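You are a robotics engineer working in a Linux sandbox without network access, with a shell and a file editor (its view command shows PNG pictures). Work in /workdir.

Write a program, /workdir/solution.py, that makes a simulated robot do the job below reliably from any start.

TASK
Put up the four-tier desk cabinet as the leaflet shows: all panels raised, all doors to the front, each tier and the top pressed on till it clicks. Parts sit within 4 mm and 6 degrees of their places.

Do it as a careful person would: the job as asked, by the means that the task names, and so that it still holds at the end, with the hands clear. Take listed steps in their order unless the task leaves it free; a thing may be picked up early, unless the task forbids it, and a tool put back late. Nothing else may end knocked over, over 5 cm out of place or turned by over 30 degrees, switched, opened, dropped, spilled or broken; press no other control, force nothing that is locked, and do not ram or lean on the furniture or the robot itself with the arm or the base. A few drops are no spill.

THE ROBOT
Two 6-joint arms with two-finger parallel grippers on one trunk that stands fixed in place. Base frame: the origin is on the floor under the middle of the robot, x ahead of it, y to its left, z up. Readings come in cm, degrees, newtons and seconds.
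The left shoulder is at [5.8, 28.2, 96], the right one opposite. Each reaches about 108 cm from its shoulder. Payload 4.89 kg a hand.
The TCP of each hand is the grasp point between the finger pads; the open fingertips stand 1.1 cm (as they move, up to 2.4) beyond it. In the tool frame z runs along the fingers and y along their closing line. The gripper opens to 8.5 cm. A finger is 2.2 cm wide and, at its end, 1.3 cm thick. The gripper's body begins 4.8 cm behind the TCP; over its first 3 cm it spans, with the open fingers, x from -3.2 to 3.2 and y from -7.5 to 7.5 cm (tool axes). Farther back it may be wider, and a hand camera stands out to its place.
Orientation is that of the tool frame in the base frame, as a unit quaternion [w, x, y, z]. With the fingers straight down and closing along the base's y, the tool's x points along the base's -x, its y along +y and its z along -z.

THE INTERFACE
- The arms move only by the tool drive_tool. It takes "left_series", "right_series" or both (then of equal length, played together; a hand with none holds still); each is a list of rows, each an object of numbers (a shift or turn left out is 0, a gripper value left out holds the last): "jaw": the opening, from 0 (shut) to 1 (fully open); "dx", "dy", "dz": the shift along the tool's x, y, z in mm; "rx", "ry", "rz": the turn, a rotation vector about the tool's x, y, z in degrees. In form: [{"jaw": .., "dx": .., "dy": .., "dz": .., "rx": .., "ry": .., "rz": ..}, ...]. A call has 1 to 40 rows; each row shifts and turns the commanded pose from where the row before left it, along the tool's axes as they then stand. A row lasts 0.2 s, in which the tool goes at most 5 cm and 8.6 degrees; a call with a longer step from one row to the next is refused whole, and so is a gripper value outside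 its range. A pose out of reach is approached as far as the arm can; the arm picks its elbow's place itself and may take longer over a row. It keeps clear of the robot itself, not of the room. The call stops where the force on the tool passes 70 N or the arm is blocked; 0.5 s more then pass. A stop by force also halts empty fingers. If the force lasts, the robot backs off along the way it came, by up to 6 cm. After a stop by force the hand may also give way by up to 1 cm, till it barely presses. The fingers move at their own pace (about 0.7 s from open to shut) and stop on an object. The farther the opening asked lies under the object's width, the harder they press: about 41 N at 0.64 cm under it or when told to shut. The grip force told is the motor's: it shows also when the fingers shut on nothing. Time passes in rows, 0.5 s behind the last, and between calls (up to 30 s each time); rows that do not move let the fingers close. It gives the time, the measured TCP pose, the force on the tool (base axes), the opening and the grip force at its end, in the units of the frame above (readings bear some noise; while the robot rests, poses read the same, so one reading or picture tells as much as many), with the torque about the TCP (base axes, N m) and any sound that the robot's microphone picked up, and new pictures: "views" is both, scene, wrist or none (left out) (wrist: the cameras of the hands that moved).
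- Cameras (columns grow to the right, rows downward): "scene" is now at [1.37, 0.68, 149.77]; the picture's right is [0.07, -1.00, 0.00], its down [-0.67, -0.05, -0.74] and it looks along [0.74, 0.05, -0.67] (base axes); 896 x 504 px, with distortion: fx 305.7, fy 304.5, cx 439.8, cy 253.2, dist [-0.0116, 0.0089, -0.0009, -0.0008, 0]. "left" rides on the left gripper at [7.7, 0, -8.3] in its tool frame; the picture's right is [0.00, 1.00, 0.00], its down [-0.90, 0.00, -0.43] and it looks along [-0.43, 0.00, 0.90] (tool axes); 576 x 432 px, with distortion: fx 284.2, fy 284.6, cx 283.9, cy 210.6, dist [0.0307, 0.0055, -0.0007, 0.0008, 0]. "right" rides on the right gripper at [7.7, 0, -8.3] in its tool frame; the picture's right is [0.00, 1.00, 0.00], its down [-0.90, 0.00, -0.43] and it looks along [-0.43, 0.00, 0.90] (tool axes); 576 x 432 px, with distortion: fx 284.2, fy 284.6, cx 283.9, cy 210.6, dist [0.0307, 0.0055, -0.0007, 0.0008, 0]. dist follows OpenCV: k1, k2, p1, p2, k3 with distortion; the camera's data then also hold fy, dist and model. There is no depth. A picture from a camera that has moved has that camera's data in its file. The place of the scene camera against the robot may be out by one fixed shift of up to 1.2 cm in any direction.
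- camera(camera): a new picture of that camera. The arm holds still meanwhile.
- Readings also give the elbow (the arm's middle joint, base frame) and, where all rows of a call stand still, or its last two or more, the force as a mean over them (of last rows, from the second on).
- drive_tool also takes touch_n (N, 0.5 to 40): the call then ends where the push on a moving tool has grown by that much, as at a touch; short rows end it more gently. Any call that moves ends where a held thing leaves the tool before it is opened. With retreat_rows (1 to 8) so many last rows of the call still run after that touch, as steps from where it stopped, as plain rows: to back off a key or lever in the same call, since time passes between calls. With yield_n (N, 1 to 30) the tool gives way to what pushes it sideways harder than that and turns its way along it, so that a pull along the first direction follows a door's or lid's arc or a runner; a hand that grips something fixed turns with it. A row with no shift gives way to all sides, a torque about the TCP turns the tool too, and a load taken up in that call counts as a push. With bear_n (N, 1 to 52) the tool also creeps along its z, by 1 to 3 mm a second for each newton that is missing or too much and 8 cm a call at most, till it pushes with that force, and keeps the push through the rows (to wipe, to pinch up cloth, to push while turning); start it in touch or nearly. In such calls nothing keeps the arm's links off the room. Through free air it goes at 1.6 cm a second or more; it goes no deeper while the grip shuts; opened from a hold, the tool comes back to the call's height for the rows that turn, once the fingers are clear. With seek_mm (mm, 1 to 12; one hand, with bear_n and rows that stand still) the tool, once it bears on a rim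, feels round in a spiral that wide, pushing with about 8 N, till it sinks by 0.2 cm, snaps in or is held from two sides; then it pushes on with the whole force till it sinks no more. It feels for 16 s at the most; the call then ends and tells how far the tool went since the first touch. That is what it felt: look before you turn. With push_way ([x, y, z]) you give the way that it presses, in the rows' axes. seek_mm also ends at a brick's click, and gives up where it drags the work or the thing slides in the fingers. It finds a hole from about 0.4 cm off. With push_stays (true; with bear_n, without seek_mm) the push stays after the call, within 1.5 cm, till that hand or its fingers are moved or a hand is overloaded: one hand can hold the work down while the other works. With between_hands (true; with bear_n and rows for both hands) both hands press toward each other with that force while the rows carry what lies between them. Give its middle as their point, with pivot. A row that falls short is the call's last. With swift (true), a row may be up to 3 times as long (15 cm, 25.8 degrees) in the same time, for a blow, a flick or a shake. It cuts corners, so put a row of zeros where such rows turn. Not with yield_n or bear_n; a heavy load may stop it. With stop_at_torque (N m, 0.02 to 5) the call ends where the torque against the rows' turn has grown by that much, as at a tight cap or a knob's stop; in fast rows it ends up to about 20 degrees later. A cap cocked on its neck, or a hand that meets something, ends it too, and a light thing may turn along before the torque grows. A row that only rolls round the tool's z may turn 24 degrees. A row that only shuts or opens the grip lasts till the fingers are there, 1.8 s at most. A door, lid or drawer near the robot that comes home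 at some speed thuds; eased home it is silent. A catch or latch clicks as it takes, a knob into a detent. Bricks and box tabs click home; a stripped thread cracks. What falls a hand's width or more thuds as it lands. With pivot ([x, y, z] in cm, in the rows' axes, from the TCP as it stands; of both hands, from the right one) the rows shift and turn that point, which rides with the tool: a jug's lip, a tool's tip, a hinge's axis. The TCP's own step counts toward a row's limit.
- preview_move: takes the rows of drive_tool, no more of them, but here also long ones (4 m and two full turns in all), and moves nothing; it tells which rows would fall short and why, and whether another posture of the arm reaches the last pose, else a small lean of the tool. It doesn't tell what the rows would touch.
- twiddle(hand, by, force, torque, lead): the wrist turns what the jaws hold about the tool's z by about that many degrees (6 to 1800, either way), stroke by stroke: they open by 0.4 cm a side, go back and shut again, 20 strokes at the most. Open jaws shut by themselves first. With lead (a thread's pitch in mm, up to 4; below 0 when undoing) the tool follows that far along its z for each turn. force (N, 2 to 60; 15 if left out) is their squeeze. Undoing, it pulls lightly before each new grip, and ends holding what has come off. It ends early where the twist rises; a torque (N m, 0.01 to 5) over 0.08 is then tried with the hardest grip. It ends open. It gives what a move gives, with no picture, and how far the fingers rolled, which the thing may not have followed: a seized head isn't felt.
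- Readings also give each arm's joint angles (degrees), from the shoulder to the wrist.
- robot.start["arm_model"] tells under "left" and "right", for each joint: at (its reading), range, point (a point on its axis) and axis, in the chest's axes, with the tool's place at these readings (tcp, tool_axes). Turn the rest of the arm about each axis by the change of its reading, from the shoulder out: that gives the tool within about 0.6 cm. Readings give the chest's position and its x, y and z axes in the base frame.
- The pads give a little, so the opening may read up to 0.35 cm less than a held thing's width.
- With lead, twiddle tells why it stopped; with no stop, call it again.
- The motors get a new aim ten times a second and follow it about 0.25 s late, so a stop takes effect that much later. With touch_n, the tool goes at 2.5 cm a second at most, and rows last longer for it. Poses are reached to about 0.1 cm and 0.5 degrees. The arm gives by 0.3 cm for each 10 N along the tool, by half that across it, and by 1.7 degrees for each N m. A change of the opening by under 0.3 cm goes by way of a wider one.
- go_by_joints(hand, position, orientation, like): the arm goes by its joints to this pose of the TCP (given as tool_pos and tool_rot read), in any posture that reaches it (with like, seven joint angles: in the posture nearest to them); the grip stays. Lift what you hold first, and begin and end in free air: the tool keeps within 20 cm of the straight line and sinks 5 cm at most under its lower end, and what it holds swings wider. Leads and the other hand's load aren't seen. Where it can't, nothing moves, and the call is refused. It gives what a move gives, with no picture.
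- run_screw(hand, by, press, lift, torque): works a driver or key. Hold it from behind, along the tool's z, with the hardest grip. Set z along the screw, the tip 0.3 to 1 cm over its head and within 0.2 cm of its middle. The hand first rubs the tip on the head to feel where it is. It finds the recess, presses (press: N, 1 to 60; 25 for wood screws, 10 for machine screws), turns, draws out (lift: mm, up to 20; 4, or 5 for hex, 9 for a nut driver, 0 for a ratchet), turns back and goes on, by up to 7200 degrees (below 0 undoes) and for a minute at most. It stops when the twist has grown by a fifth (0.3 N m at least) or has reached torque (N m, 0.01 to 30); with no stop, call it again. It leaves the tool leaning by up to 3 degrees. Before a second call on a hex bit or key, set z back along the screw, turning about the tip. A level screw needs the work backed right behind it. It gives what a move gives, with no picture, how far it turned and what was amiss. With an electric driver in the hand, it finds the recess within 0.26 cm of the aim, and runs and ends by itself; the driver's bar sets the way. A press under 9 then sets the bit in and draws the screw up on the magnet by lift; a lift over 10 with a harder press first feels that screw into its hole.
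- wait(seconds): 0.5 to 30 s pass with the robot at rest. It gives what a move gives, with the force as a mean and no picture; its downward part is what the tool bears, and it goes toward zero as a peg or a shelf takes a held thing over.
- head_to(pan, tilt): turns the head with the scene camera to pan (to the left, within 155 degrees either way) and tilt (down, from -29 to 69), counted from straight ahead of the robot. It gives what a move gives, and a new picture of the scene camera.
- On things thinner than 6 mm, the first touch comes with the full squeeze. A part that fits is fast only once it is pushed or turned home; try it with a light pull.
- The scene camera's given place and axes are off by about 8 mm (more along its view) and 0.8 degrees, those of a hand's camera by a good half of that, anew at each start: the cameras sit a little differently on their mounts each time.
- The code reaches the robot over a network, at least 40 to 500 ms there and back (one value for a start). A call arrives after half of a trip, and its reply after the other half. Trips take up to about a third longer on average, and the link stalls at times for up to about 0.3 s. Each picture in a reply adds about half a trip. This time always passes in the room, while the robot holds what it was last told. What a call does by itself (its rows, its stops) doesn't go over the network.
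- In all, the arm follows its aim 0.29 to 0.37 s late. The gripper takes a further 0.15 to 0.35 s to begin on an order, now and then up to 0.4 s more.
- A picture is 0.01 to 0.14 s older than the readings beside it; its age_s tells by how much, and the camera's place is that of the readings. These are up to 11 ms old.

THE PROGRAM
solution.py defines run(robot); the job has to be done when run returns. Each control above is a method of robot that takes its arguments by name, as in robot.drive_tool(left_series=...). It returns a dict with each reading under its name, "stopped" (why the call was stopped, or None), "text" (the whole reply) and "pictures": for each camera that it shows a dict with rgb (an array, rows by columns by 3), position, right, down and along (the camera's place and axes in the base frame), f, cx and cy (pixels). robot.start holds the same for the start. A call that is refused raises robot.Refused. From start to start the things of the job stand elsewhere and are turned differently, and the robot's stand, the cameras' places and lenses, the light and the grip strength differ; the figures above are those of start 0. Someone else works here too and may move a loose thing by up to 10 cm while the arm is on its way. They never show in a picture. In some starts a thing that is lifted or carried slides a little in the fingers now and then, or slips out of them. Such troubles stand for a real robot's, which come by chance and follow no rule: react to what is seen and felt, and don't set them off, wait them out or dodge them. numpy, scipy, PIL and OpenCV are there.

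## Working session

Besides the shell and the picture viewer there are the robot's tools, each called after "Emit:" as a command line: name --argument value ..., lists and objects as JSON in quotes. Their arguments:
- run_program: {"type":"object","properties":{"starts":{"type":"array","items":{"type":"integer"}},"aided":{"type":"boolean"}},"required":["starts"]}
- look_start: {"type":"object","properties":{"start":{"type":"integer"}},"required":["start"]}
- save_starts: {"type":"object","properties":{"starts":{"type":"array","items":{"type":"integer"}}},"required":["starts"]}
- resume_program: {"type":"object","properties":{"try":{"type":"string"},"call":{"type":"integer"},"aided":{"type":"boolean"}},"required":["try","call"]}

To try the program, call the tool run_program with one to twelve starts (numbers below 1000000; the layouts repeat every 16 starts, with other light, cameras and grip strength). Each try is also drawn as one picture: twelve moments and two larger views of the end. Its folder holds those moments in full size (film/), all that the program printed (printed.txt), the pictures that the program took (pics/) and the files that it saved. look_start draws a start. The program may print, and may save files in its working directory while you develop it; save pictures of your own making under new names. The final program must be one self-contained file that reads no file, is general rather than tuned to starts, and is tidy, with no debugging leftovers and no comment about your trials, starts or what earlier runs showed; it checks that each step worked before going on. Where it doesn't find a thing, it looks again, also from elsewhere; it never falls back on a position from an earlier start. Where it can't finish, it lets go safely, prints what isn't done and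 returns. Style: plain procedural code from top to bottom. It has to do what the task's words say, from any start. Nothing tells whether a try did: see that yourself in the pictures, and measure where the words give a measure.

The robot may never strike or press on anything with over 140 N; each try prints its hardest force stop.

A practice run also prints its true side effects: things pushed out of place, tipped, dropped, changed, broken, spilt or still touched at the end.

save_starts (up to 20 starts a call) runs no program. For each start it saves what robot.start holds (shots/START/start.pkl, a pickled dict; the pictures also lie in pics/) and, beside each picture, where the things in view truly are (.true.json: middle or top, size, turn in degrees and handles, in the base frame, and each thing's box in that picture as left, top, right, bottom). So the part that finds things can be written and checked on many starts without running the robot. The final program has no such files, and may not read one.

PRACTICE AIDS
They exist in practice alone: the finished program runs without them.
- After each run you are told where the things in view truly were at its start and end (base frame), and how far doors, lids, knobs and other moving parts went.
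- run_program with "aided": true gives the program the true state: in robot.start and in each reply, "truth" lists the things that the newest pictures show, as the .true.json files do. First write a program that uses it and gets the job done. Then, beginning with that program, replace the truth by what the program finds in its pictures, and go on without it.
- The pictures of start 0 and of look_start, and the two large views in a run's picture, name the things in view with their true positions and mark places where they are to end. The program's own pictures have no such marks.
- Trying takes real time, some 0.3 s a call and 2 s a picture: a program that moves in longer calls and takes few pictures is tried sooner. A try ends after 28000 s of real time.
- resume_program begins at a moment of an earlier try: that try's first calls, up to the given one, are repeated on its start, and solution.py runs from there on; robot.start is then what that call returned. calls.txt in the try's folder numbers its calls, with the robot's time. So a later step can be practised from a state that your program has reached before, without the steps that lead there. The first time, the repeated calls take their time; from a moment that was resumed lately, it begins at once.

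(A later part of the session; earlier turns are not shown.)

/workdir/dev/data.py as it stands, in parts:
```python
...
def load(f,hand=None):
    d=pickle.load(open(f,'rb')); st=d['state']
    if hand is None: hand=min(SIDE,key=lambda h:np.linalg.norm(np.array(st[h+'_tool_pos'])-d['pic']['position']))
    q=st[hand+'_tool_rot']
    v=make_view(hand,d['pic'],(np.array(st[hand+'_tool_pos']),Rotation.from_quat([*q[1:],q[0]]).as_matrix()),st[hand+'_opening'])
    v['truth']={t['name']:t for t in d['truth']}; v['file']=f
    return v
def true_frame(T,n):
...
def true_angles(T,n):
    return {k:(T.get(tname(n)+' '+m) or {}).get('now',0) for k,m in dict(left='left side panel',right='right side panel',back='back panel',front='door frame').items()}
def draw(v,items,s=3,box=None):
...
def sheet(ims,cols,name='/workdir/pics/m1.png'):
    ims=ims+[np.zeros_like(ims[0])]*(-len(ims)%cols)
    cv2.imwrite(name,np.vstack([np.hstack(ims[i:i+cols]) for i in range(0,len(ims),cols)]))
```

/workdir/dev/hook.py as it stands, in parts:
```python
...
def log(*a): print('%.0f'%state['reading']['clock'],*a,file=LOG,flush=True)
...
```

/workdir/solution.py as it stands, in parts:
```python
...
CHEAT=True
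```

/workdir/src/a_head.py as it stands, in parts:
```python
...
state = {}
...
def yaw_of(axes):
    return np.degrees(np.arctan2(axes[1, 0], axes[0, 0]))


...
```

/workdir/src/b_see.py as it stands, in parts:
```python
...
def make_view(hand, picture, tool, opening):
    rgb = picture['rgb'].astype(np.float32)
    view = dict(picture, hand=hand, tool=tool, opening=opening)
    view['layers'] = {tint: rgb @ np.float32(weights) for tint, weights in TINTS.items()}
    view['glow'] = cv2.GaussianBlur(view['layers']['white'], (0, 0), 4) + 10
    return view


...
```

```bash
cd /workdir; grep -v '   #' runs/014_start1/log.txt | cut -c1-170 | head -150
```

```text
0 survey
23 calibrate left
37  -> calibrate True
37 calibrate right
53  -> calibrate False
53 survey
65 calibrate left
82  -> calibrate True
82 calibrate right
99  -> calibrate False
99 survey
111 calibrate left
128  -> calibrate True
128 calibrate right
144  -> calibrate False
144 survey
156 calibrate left
172  -> calibrate True
172 calibrate right
188  -> calibrate True
188 build_base
191 SEE #85 green [ 76.26 -20.97  73.99  -2.88] 0.93 ffff err [-0.04  0.03 -0.01  0.16] [0, 0, 0, 0, 0, 0]
191 slide right green [ 75.2  -44.27  73.99   0.  ]
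191 take right [ 76.26 -20.97  73.99  -2.88] [ -0.62  -5.     4.8  180.  ] 0.45 2.4 1.8
198  -> take True
207 SEE #94 green [ 75.07 -44.22  73.99   0.18] 0.95 fff? err [-0.03 -0.02 -0.01  0.18] [0, 0, 0, 0, 0, 0]
207 unfold right white
210 SEE #96 white [80.21  2.24 73.99 -0.17] 0.91 ffff err [-0.05  0.01 -0.01  0.14] [0, 0, 0, 0, 0, 0]
210 slide right white [ 75.2  -21.27  73.99   0.  ]
210 take right [80.21  2.24 73.99 -0.17] [ -0.62  -5.     4.8  180.  ] 0.45 2.4 1.8
217  -> take True
227 SEE #105 white [ 75.14 -21.32  73.99  -0.26] 0.91 ffff err [-0.13  0.01 -0.01  0.04] [0, 0, 0, 0, 0, 0]
227 raise_panel right white left
253 SEE #119 white [ 75.04 -21.24  73.99   0.04] 0.80 Ufff err [-0.1  -0.01 -0.01  0.34] [90, 0, 0, 0, 0, 0]
253 raise_panel right white right
280 SEE #133 white [ 75.01 -21.    73.99   0.04] 0.74 ?Uf? err [-0.12  0.3  -0.01  0.35] [90, 90, 0, 0, 0, 0]
280 raise_panel right white back
304 SEE #147 white [ 75.25 -21.44  73.99   0.02] 0.63 UU?? err [-0.11 -0.24 -0.01  0.33] [90, 90, 90, 0, 0, 0]
304 raise_panel right white front
328 SEE #161 white [ 75.23 -21.39  73.99  -0.06] 0.60 U??U err [-0.14 -0.22 -0.01  0.24] [90, 90, 90, 90, 0, 0]
329 SEE #163 white [ 75.24 -21.08  73.99   0.09] 0.64 ?U?U err [-0.13  0.08 -0.01  0.39] [90, 90, 90, 90, 0, 0]
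329 slide right white [78.2   2.23 73.99  0.  ]
329 take right [ 75.37 -21.17  73.99  -0.3 ] [ -3.52  -9.45   7.52 180.  ] 0.45 2.4 3.5
337  -> take True
346 SEE #172 white [78.1   2.43 73.99 -0.24] 0.55 ?U?U err [-0.13  0.3  -0.01  0.07] [90, 90, 90, 90, 0, 0]
346 stack_tier blue white
346 unfold left blue
353 SEE #175 blue [75.78 23.99 73.99 -0.99] 0.95 ffff err [-0.09  0.03 -0.01 -0.08] [0, 0, 0, 0, 0, 0]
353 slide left blue [75.2  37.23 73.99  0.  ]
353 take left [75.78 23.99 73.99 -0.99] [ -0.62   5.     4.8  180.  ] 0.45 2.4 1.8
359  -> take True
367 SEE #184 blue [75.26 37.26 73.99  0.16] 0.94 ffff err [-0.04  0.06 -0.01  0.16] [0, 0, 0, 0, 0, 0]
367 raise_panel left blue right
394 SEE #198 blue [75.16 37.12 73.99  0.72] 0.83 fUff err [-0.04  0.05 -0.01  0.11] [0, 90, 0, 0, 0, 0]
394 raise_panel left blue left
421 SEE #212 blue [75.14 37.02 73.99  1.09] 0.72 U?ff err [-0.06 -0.18 -0.01  0.49] [90, 90, 0, 0, 0, 0]
421 raise_panel left blue back
445 SEE #226 blue [75.61 37.28 73.99  0.63] 0.86 ??Uf err [-0.03  0.01 -0.01  0.32] [90, 90, 90, 0, 0, 0]
445 raise_panel left blue front
470 SEE #240 blue [75.56 37.29 73.99  0.64] 0.84 ??UU err [-0.04  0.09 -0.01  0.14] [90, 90, 90, 90, 0, 0]
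473 SEE #242 white [78.02  1.99 73.99 -0.16] 0.41 ???? err [-0.21 -0.15 -0.01  0.14] [90, 90, 90, 90, 0, 0]
476 SEE #244 blue [75.55 37.01 73.99  0.66] 0.65 U?UU err [-0.05 -0.19 -0.01  0.16] [90, 90, 90, 90, 0, 0]
476 take left [75.6  37.2  73.99  0.5 ] [ -3.52   9.45   7.52 180.  ] 0.42 2.4 3.5
484  -> take True
484 carry left blue [ -3.52   9.45   7.52 180.  ] [78.23  2.13 81.59 -0.3 ]
489  -> carry True
489 seat left [ -3.52   9.45   7.52 180.  ] [78.23  2.13 81.59 -0.3 ]
493  -> seat True
496 press_home left [78.23  2.13 81.59 -0.3 ] 0
503 stack_tier green blue
503 unfold right green
509 SEE #261 green [ 75.05 -44.21  73.99   0.15] 0.95 fff? err [-0.05 -0.01 -0.01  0.15] [0, 0, 0, 0, 0, 0]
509 raise_panel right green left
535 SEE #275 green [ 75.04 -44.05  73.99   0.08] 0.80 Uff? err [-0.03 -0.05 -0.01  0.38] [90, 0, 0, 0, 0, 0]
535 raise_panel right green right
562 SEE #289 green [ 75.13 -43.97  73.99  -0.01] 0.75 ?Uf? err [ 0.    0.29 -0.01  0.29] [90, 90, 0, 0, 0, 0]
562 raise_panel right green back
587 SEE #303 green [ 75.35 -44.49  73.99   0.37] 0.57 U?Uf err [ 0.05 -0.26 -0.01  0.37] [90, 90, 90, 0, 0, 0]
587 raise_panel right green front
611 SEE #317 green [ 75.33 -44.24  73.99   0.45] 0.70 ??UU err [ 0.03  0.03 -0.01  0.45] [90, 90, 90, 90, 0, 0]
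614 SEE #319 blue [78.22  2.16 81.59 -0.04] 0.72 ??UU err [-0.01 -0.04 -0.01  0.27] [90, 90, 90, 90, 0, 0]
618 SEE #321 green [ 75.33 -44.26  73.99   0.39] 0.65 ??UU err [ 0.03  0.   -0.01  0.39] [90, 90, 90, 90, 0, 0]
618 take right [ 75.3  -44.27  73.99   0.  ] [ -3.52  -9.45   7.52 180.  ] 0.42 2.4 3.5
626  -> take True
626 carry right green [ -3.52  -9.45   7.52 180.  ] [78.23  2.2  89.19 -0.3 ]
632  -> carry True
632 seat right [ -3.52  -9.45   7.52 180.  ] [78.23  2.2  89.19 -0.3 ]
636  -> seat True
639 press_home right [78.23  2.2  89.19 -0.3 ] 1
646 stack_tier pink green
646 unfold left pink
653 SEE #338 pink [96.65 25.   73.99 -1.33] 0.86 ffff err [-0.05  0.07 -0.01 -0.12] [0, 0, 0, 0, 0, 0]
653 slide left pink [75.2  37.23 73.99  0.  ]
653 take left [96.65 25.   73.99 -1.33] [ -0.62   5.     4.8  180.  ] 0.45 2.4 1.8
659  -> take True
669 SEE #347 pink [75.11 37.19 73.99 -0.04] 0.92 ffff err [-0.06  0.06 -0.01  0.27] [0, 0, 0, 0, 0, 0]
669 raise_panel left pink right
696 SEE #361 pink [75.15 37.05 73.99 -0.25] 0.84 fUff err [-0.09  0.05 -0.01  0.05] [0, 90, 0, 0, 0, 0]
696 raise_panel left pink left
724 SEE #375 pink [75.25 37.05 73.99  0.23] 0.95 ??ff err [-0.05  0.05 -0.01  0.23] [90, 90, 0, 0, 0, 0]
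724 raise_panel left pink back
748 SEE #389 pink [75.63 36.93 73.99  0.32] 0.90 ??Uf err [-0.04  0.03 -0.01  0.01] [90, 90, 90, 0, 0, 0]
748 raise_panel left pink front
772 SEE #403 pink [75.59 36.7  73.99  0.65] 0.70 U?UU err [-0.04 -0.17 -0.01  0.35] [90, 90, 90, 90, 0, 0]
776 SEE #405 green [78.08  1.95 89.19 -0.26] 0.59 U?UU err [-0.02 -0.19 -0.01  0.24] [90, 90, 90, 90, 0, 0]
780 SEE #407 pink [75.58 36.93 73.99  0.58] 0.83 ??UU err [-0.05  0.06 -0.01  0.27] [90, 90, 90, 90, 0, 0]
780 take left [75.63 36.87 73.99  0.3 ] [ -3.52   9.45   7.52 180.  ] 0.42 2.4 3.5
788  -> take True
788 carry left pink [ -3.52   9.45   7.52 180.  ] [78.1   2.13 96.79 -0.5 ]
794  -> carry True
794 seat left [ -3.52   9.45   7.52 180.  ] [78.1   2.13 96.79 -0.5 ]
798  -> seat True
801 press_home left [78.1   2.13 96.79 -0.5 ] 2
811 stack_top pink
818 SEE #425 pink [78.15  2.01 96.79 -0.19] 0.61 U?UU err [ 0.05 -0.12 -0.01  0.42] [90, 90, 90, 90, 0, 0]
823 SEE #427 top [ 94.3  -25.89  73.99   1.75] 0.97  err [-0.1   0.01 -0.01 -0.25] [-1, -1, -1, -1, -1, -1]
823 take right [ 94.3  -25.89  73.99   1.75] [ -0.    -0.82   3.78 -90.  ] 1.2999999999999998 3.6 2.2
831  -> take True
834 carry right top [ -0.    -0.82   3.78 -90.  ] [ 78.1    2.13 104.39  -0.61]
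840  -> carry True
840 seat right [ -0.    -0.82   3.78 -90.  ] [ 78.1    2.13 104.39  -0.61]
844  -> seat True
853 END 4 73.99 66.39541009602691 (np.float64(-54.774649672698025), np.float64(54.29135910146442)) {'left': array([ 0.  ,  0.14, -0.87, -0.06,  0.18,  0.1 ]), 'right': ar
```

View /workdir/runs/014_start1/film.png

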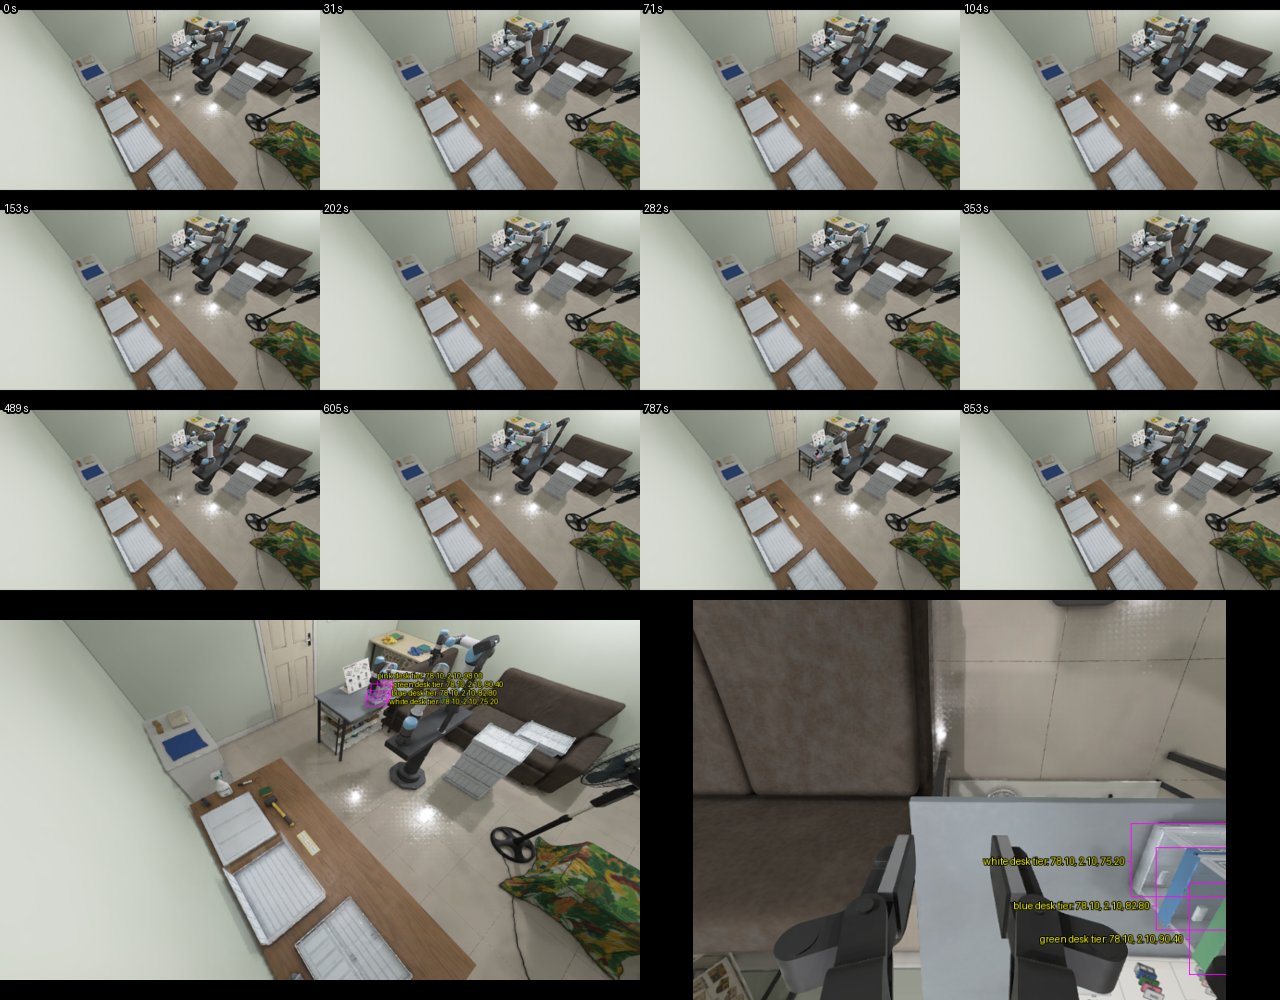

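```bash
cd /workdir
ls runs/014_start1/pics | head -8; ls runs/014_start1/*.pkl | head -4; grep -n -A12 -E '^(489|840) seat' runs/014_start1/log.txt | cut -c1-200; grep -E 'stopped|reach|heard' runs/014_start1/log.txt | cut -c1-190
```

```text
000_left.json
000_left.png
000_right.json
000_right.png
000_scene.json
000_scene.png
003_left.json
003_left.png
runs/014_start1/003.pkl
runs/014_start1/006.pkl
runs/014_start1/011.pkl
runs/014_start1/013.pkl
266:489 seat left [ -3.52   9.45   7.52 180.  ] [78.23  2.13 81.59 -0.3 ]
267-489    #251 l 2  [74.82 11.66 90.22] F [0.6, -0.4, -1.8] op 0.4
268-490    #252 l 13 {'touch_n': 4} [74.77 11.67 89.03] F [0.2, -0.3, 0.7] op 0.4 stopped in row 12 (left hand): the force on the tool changed by as much as was asked; the commanded pose now lies on t
269-493  -> seat True
270-493    #253 l 1  [74.74 11.65 88.96] F [-0.5, 0.7, 1.1] op 2.43
271-494    #254 l 2  [74.72 11.65 94.96] F [-0.4, 0.0, -0.2] op 2.43
272-496 press_home left [78.23  2.13 81.59 -0.3 ] 0
273-496    #255 l 4  [77.95  2.15 93.96] F [0.4, 0.1, 0.5] op 0.02
274-497    #256 l 2  [78.17  2.13 87.09] F [0.0, -0.1, 0.0] op 0.02
275-498    #257 l 14 {'touch_n': 4} [77.96  2.02 85.02] F [-0.2, 0.2, 0.7] op 0.02 heard: snap stopped in row 14 (left hand): the force on the tool changed by as much as was asked; the commanded pose 
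276-502    #258 l 2  [78.18  2.21 94.09] F [0.2, -0.1, 0.0] op 0.02
277-503 stack_tier green blue
278-503 unfold right green
--
485:840 seat right [ -0.    -0.82   3.78 -90.  ] [ 78.1    2.13 104.39  -0.61]
486-840    #436 r 2  [ 78.03   1.23 109.32] F [0.7, 0.2, 0.2] op 1.38
487-841    #437 r 14 {'touch_n': 4} [ 78.1    1.29 108.24] F [-0.5, -0.5, -0.3] op 1.38 stopped in row 12 (right hand): the force on the tool changed by as much as was asked; the commanded pose now li
488-844  -> seat True
489-844    #438 r 8 {'bear_n': 8} [ 78.08   1.29 108.09] F [0.5, 0.2, 6.5] op 1.38 heard: snap
490-847    #439 r 1  [ 78.09   1.29 108.09] F [0.0, 0.1, 0.0] op 3.59
491-849    #440 r 1  [ 78.01   1.27 111.7 ] F [-0.1, 0.1, -0.2] op 3.59
492-850    #441 r 12  [ 52.   -46.07 110.19] F [0.6, -0.5, -0.4] op 3.59
493-853 END 4 73.99 66.39541009602691 (np.float64(-54.774649672698025), np.float64(54.29135910146442)) {'left': array([ 0.  ,  0.14, -0.87, -0.06,  0.18,  0.1 ]), 'right': array([ 0.09, -0.16,  0.33, 
15    #8 r 40 {'touch_n': 3} [ 71.43 -50.    76.39] F [0.4, 0.8, 1.1] op 0.02 stopped in row 30 (right hand): the force on the tool changed by as much as was asked; the commanded pose now li
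490    #252 l 13 {'touch_n': 4} [74.77 11.67 89.03] F [0.2, -0.3, 0.7] op 0.4 stopped in row 12 (left hand): the force on the tool changed by as much as was asked; the commanded pose now lie
498    #257 l 14 {'touch_n': 4} [77.96  2.02 85.02] F [-0.2, 0.2, 0.7] op 0.02 heard: snap stopped in row 14 (left hand): the force on the tool changed by as much as was asked; the commanded
633    #329 r 13 {'touch_n': 4} [74.6  -7.27 96.79] F [-0.6, -0.2, 1.9] op 0.39 stopped in row 10 (right hand): the force on the tool changed by as much as was asked; the commanded pose now 
642    #334 r 13 {'touch_n': 4} [77.91  2.31 92.61] F [0.2, 0.0, 0.1] op 0.0 heard: snap stopped in row 13 (right hand): the force on the tool changed by as much as was asked; the commanded 
795    #415 l 13 {'touch_n': 4} [ 74.72  11.67 104.27] F [0.4, -0.5, 1.2] op 0.39 stopped in row 12 (left hand): the force on the tool changed by as much as was asked; the commanded pose now
804    #420 l 14 {'touch_n': 4} [ 77.99   2.2  100.27] F [0.8, 0.6, 1.2] op 0.0 stopped in row 13 (left hand): the force on the tool changed by as much as was asked; the commanded pose now l
807    #421 l 8 {'bear_n': 10} [ 77.96   2.17 100.17] F [-0.3, -0.2, 10.5] op 0.0 heard: snap
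841    #437 r 14 {'touch_n': 4} [ 78.1    1.29 108.24] F [-0.5, -0.5, -0.3] op 1.38 stopped in row 12 (right hand): the force on the tool changed by as much as was asked; the commanded pose 
844    #438 r 8 {'bear_n': 8} [ 78.08   1.29 108.09] F [0.5, 0.2, 6.5] op 1.38 heard: snap
```

```bash
cd /workdir && cat >> dev/data.py <<'EOF'
def load2(run,n):
    d=pickle.load(open('/workdir/runs/%s/%03d.pkl'%(run,n),'rb')); h=d['hand']; st=d['state']; q=st[h+'_tool_rot']
    pic=dict(d['pic'],rgb=cv2.imread('/workdir/runs/%s/pics/%03d_%s.png'%(run,n,h))[:,:,::-1].copy())
    v=make_view(h,pic,(np.array(st[h+'_tool_pos']),Rotation.from_quat([*q[1:],q[0]]).as_matrix()),st[h+'_opening'])
    v['truth']={t['name']:t for t in d['truth']}; v['own']=d['own']; state.update(d['own'])
    return v
def sees(run):
    return [(int(l.split()[2][1:]),l.split()[3]) for l in open('/workdir/runs/%s/log.txt'%run) if ' SEE ' in l]
def err(fr,t): return np.append((fr[0]-t[0])[:2],(yaw_of(fr[1])-yaw_of(t[1])+90)%180-90)
EOF
cat > dev/t8.py <<'EOF'
exec(open('/workdir/dev/data.py').read())
ims=[]
for k,n in [(161,'white'),(242,'white'),(240,'blue'),(405,'green'),(425,'pink'),(303,'green')]:
    v=load2('014_start1',k); t=true_frame(v['truth'],n); t[0][0]-=0.05; up={p:a>45 for p,a in true_angles(v['truth'],n).items()}
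    ims.append(draw(v,[(n,t,up)],2.2,(400,290)))
sheet(ims,2)
EOF
python dev/t8.py
```

```text
[ WARN:0@0.283] global loadsave.cpp:275 findDecoder imread_('/workdir/runs/014_start1/pics/161_right.png'): can't open/read file: check file path/integrity
Traceback (most recent call last):
  File "/workdir/dev/t8.py", line 4, in <module>
    v=load2('014_start1',k); t=true_frame(v['truth'],n); t[0][0]-=0.05; up={p:a>45 for p,a in true_angles(v['truth'],n).items()}
  File "<string>", line 43, in load2
TypeError: 'NoneType' object is not subscriptable
```

View /workdir/pics/m1.png

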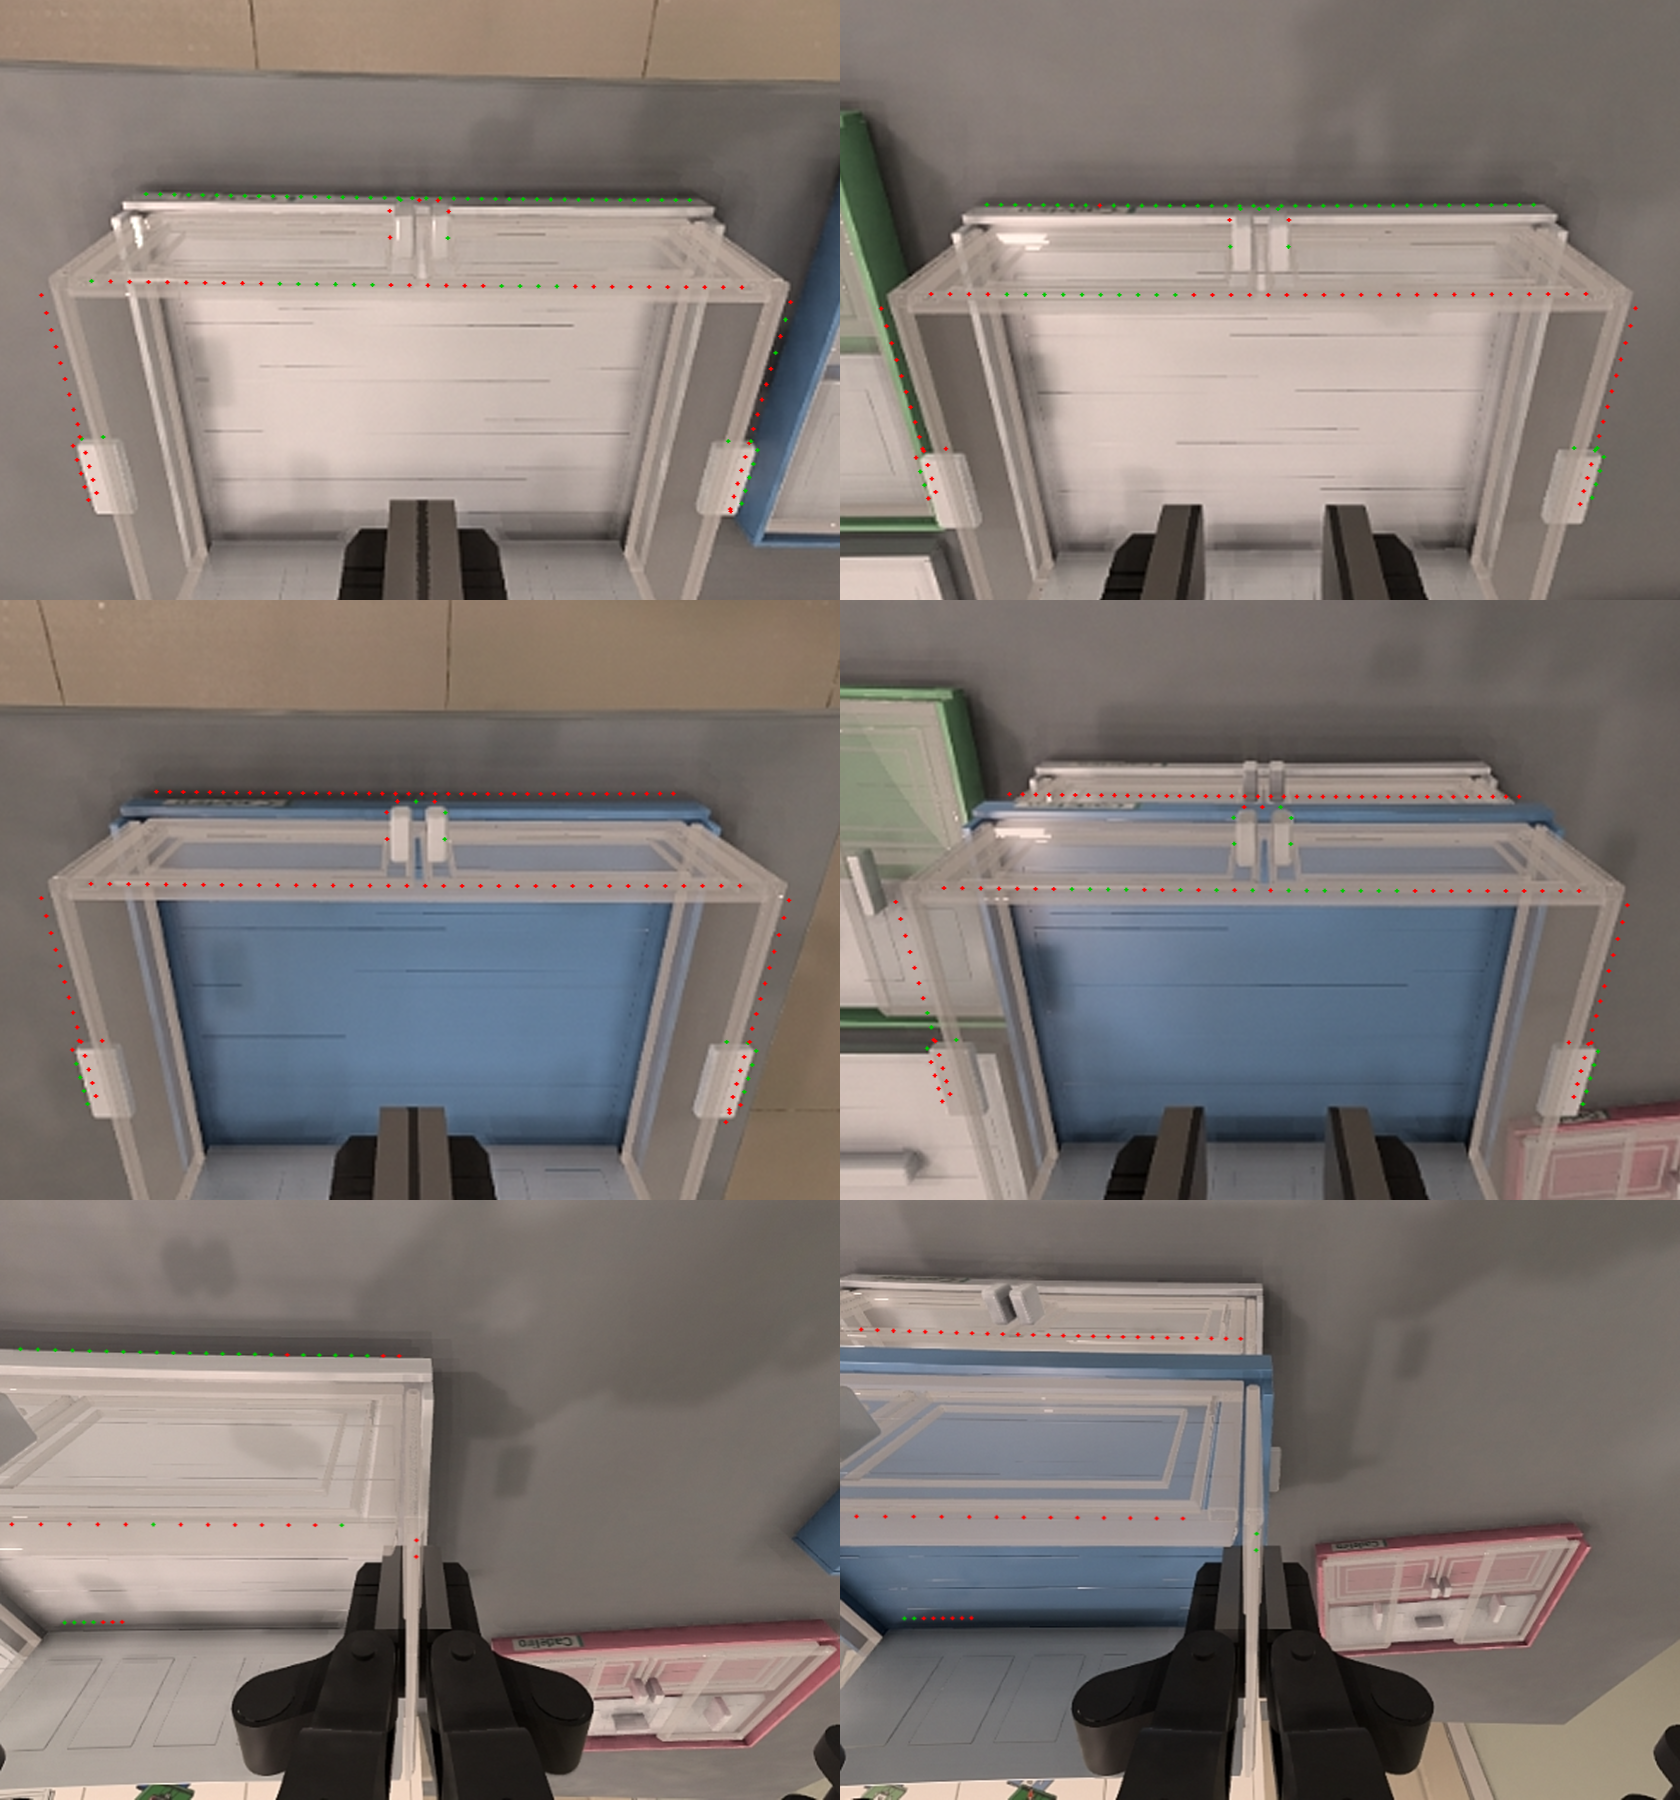

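```bash
cd /workdir; ls; ls src dev runs; wc -l src/*.py; cat src/a_head.py
```

```text
__pycache__
dev
pics
runs
shots
solution.py
src
start0
dev:
build.sh
cal13.pkl
data.py
e1.py
e10.py
e11.py
e2.py
e3.py
e4.py
e5.py
e6.py
e7.py
e8.py
e9.py
geo.py
hook.py
lib.py
mech.py
t1.py
t2.py
t3.py
t4.py
t5.py
t6.py
t7.py
t8.py

runs:
002_start0
003_start0
004_start0
005_start0
006_start0
006_start3
007_start0
008_start0
009_start0
010_start0
011_start0
012_start0
013_start1
013_start12
013_start2
013_start4
013_start7
013_start9
014_start1

src:
a_head.py
b_see.py
c_move.py
d_job.py
   76 src/a_head.py
  275 src/b_see.py
  148 src/c_move.py
  469 src/d_job.py
  968 total
"""Puts up the four-tier desk cabinet with the two arms and their hand cameras.

Lengths are in cm and angles in degrees. A frame is a pair (origin, axes). A part's frame
lies in the middle of its underside, with u to its back, v to its left and w up.
"""
import cv2
import numpy as np
from scipy.spatial.transform import Rotation

SQUARE = np.eye(3)
AHEAD, LEFTWARD, UP = SQUARE
FINGERS_DOWN = np.diag([-1.0, 1.0, -1.0])
SIDE = {'left': 1, 'right': -1}
OTHER = {'left': 'right', 'right': 'left'}
OPEN = 8.5
CAMERA_ON_TOOL = np.array([7.7, 0.0, -8.3])
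DESK_HEIGHT = 74.0  # first guess only: the desk is felt for

TIERS = ('white', 'blue', 'green', 'pink')
HALF = np.array([7.8, 10.0])
PITCH = 7.6
FLOOR, FRONT_RIM, RIM, WALL_TOP = 1.0, 1.3, 2.4, 8.1
TOP_RIM = 1.2
HANDLE = np.array([0.7, 4.0, 2.55])
# Each panel: a point on its hinge, the way it points when folded, its length and half width,
# and its tab: distance from the hinge, width along the hinge, thickness, height over the panel.
PANELS = {
    'left': dict(hinge=(0, 9.45, 1.7), inward=(0, -1, 0), length=6.4, half=7.4, tab=(4.45, 2.8, 0.5, 1.5)),
    'right': dict(hinge=(0, -9.45, 1.7), inward=(0, 1, 0), length=6.4, half=7.4, tab=(4.45, 2.8, 0.5, 1.5)),
    'back': dict(hinge=(7.3, 0, 1.2), inward=(-1, 0, 0), length=6.9, half=9.1, tab=(4.6, 2.4, 0.5, 1.5)),
    'front': dict(hinge=(-7.3, 0, 1.2), inward=(1, 0, 0), length=6.9, half=9.1, tab=(4.25, 1.6, 1.4, 1.5)),
}
FOLDED = dict.fromkeys(PANELS, False)
# Weights of red, green and blue that make each kind of surface stand out from the grey desk.
TINTS = {'white': (0.3, 0.4, 0.3), 'blue': (-1.0, 0.0, 1.0), 'green': (-0.7, 1.4, -0.7), 'pink': (1.2, -1.2, 0.0)}

state = {}


class Unfinished(Exception):
    """A step could not be done."""


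# ---------------------------------------------------------------- geometry

def turn(axis, angle):
    return Rotation.from_rotvec(np.asarray(axis, float) * angle, degrees=True).as_matrix()


def yaw_of(axes):
    return np.degrees(np.arctan2(axes[1, 0], axes[0, 0]))


def level(x, y, z, yaw):
    return np.array([x, y, z], float), turn(UP, yaw)


def shifted(frame, change):
    """The frame after a shift and a turn, both given in its own axes."""
    origin, axes = frame
    return origin + axes @ change[:3], axes @ Rotation.from_rotvec(change[3:], degrees=True).as_matrix()


def fingertip(opening):
    """How far the fingertips stand beyond the TCP."""
    return np.sqrt(5.7 ** 2 - max(opening / 2 - 0.6, 0) ** 2) - 3.3


def panel_axes(panel, angle):
    """Hinge point, and the ways along the panel, out of its face and along its hinge."""
    inward = np.array(PANELS[panel]['inward'], float)
    pivot = np.cross(inward, UP)
    swing = turn(pivot, angle)
    return np.array(PANELS[panel]['hinge'], float), swing @ inward, swing @ UP, pivot
```

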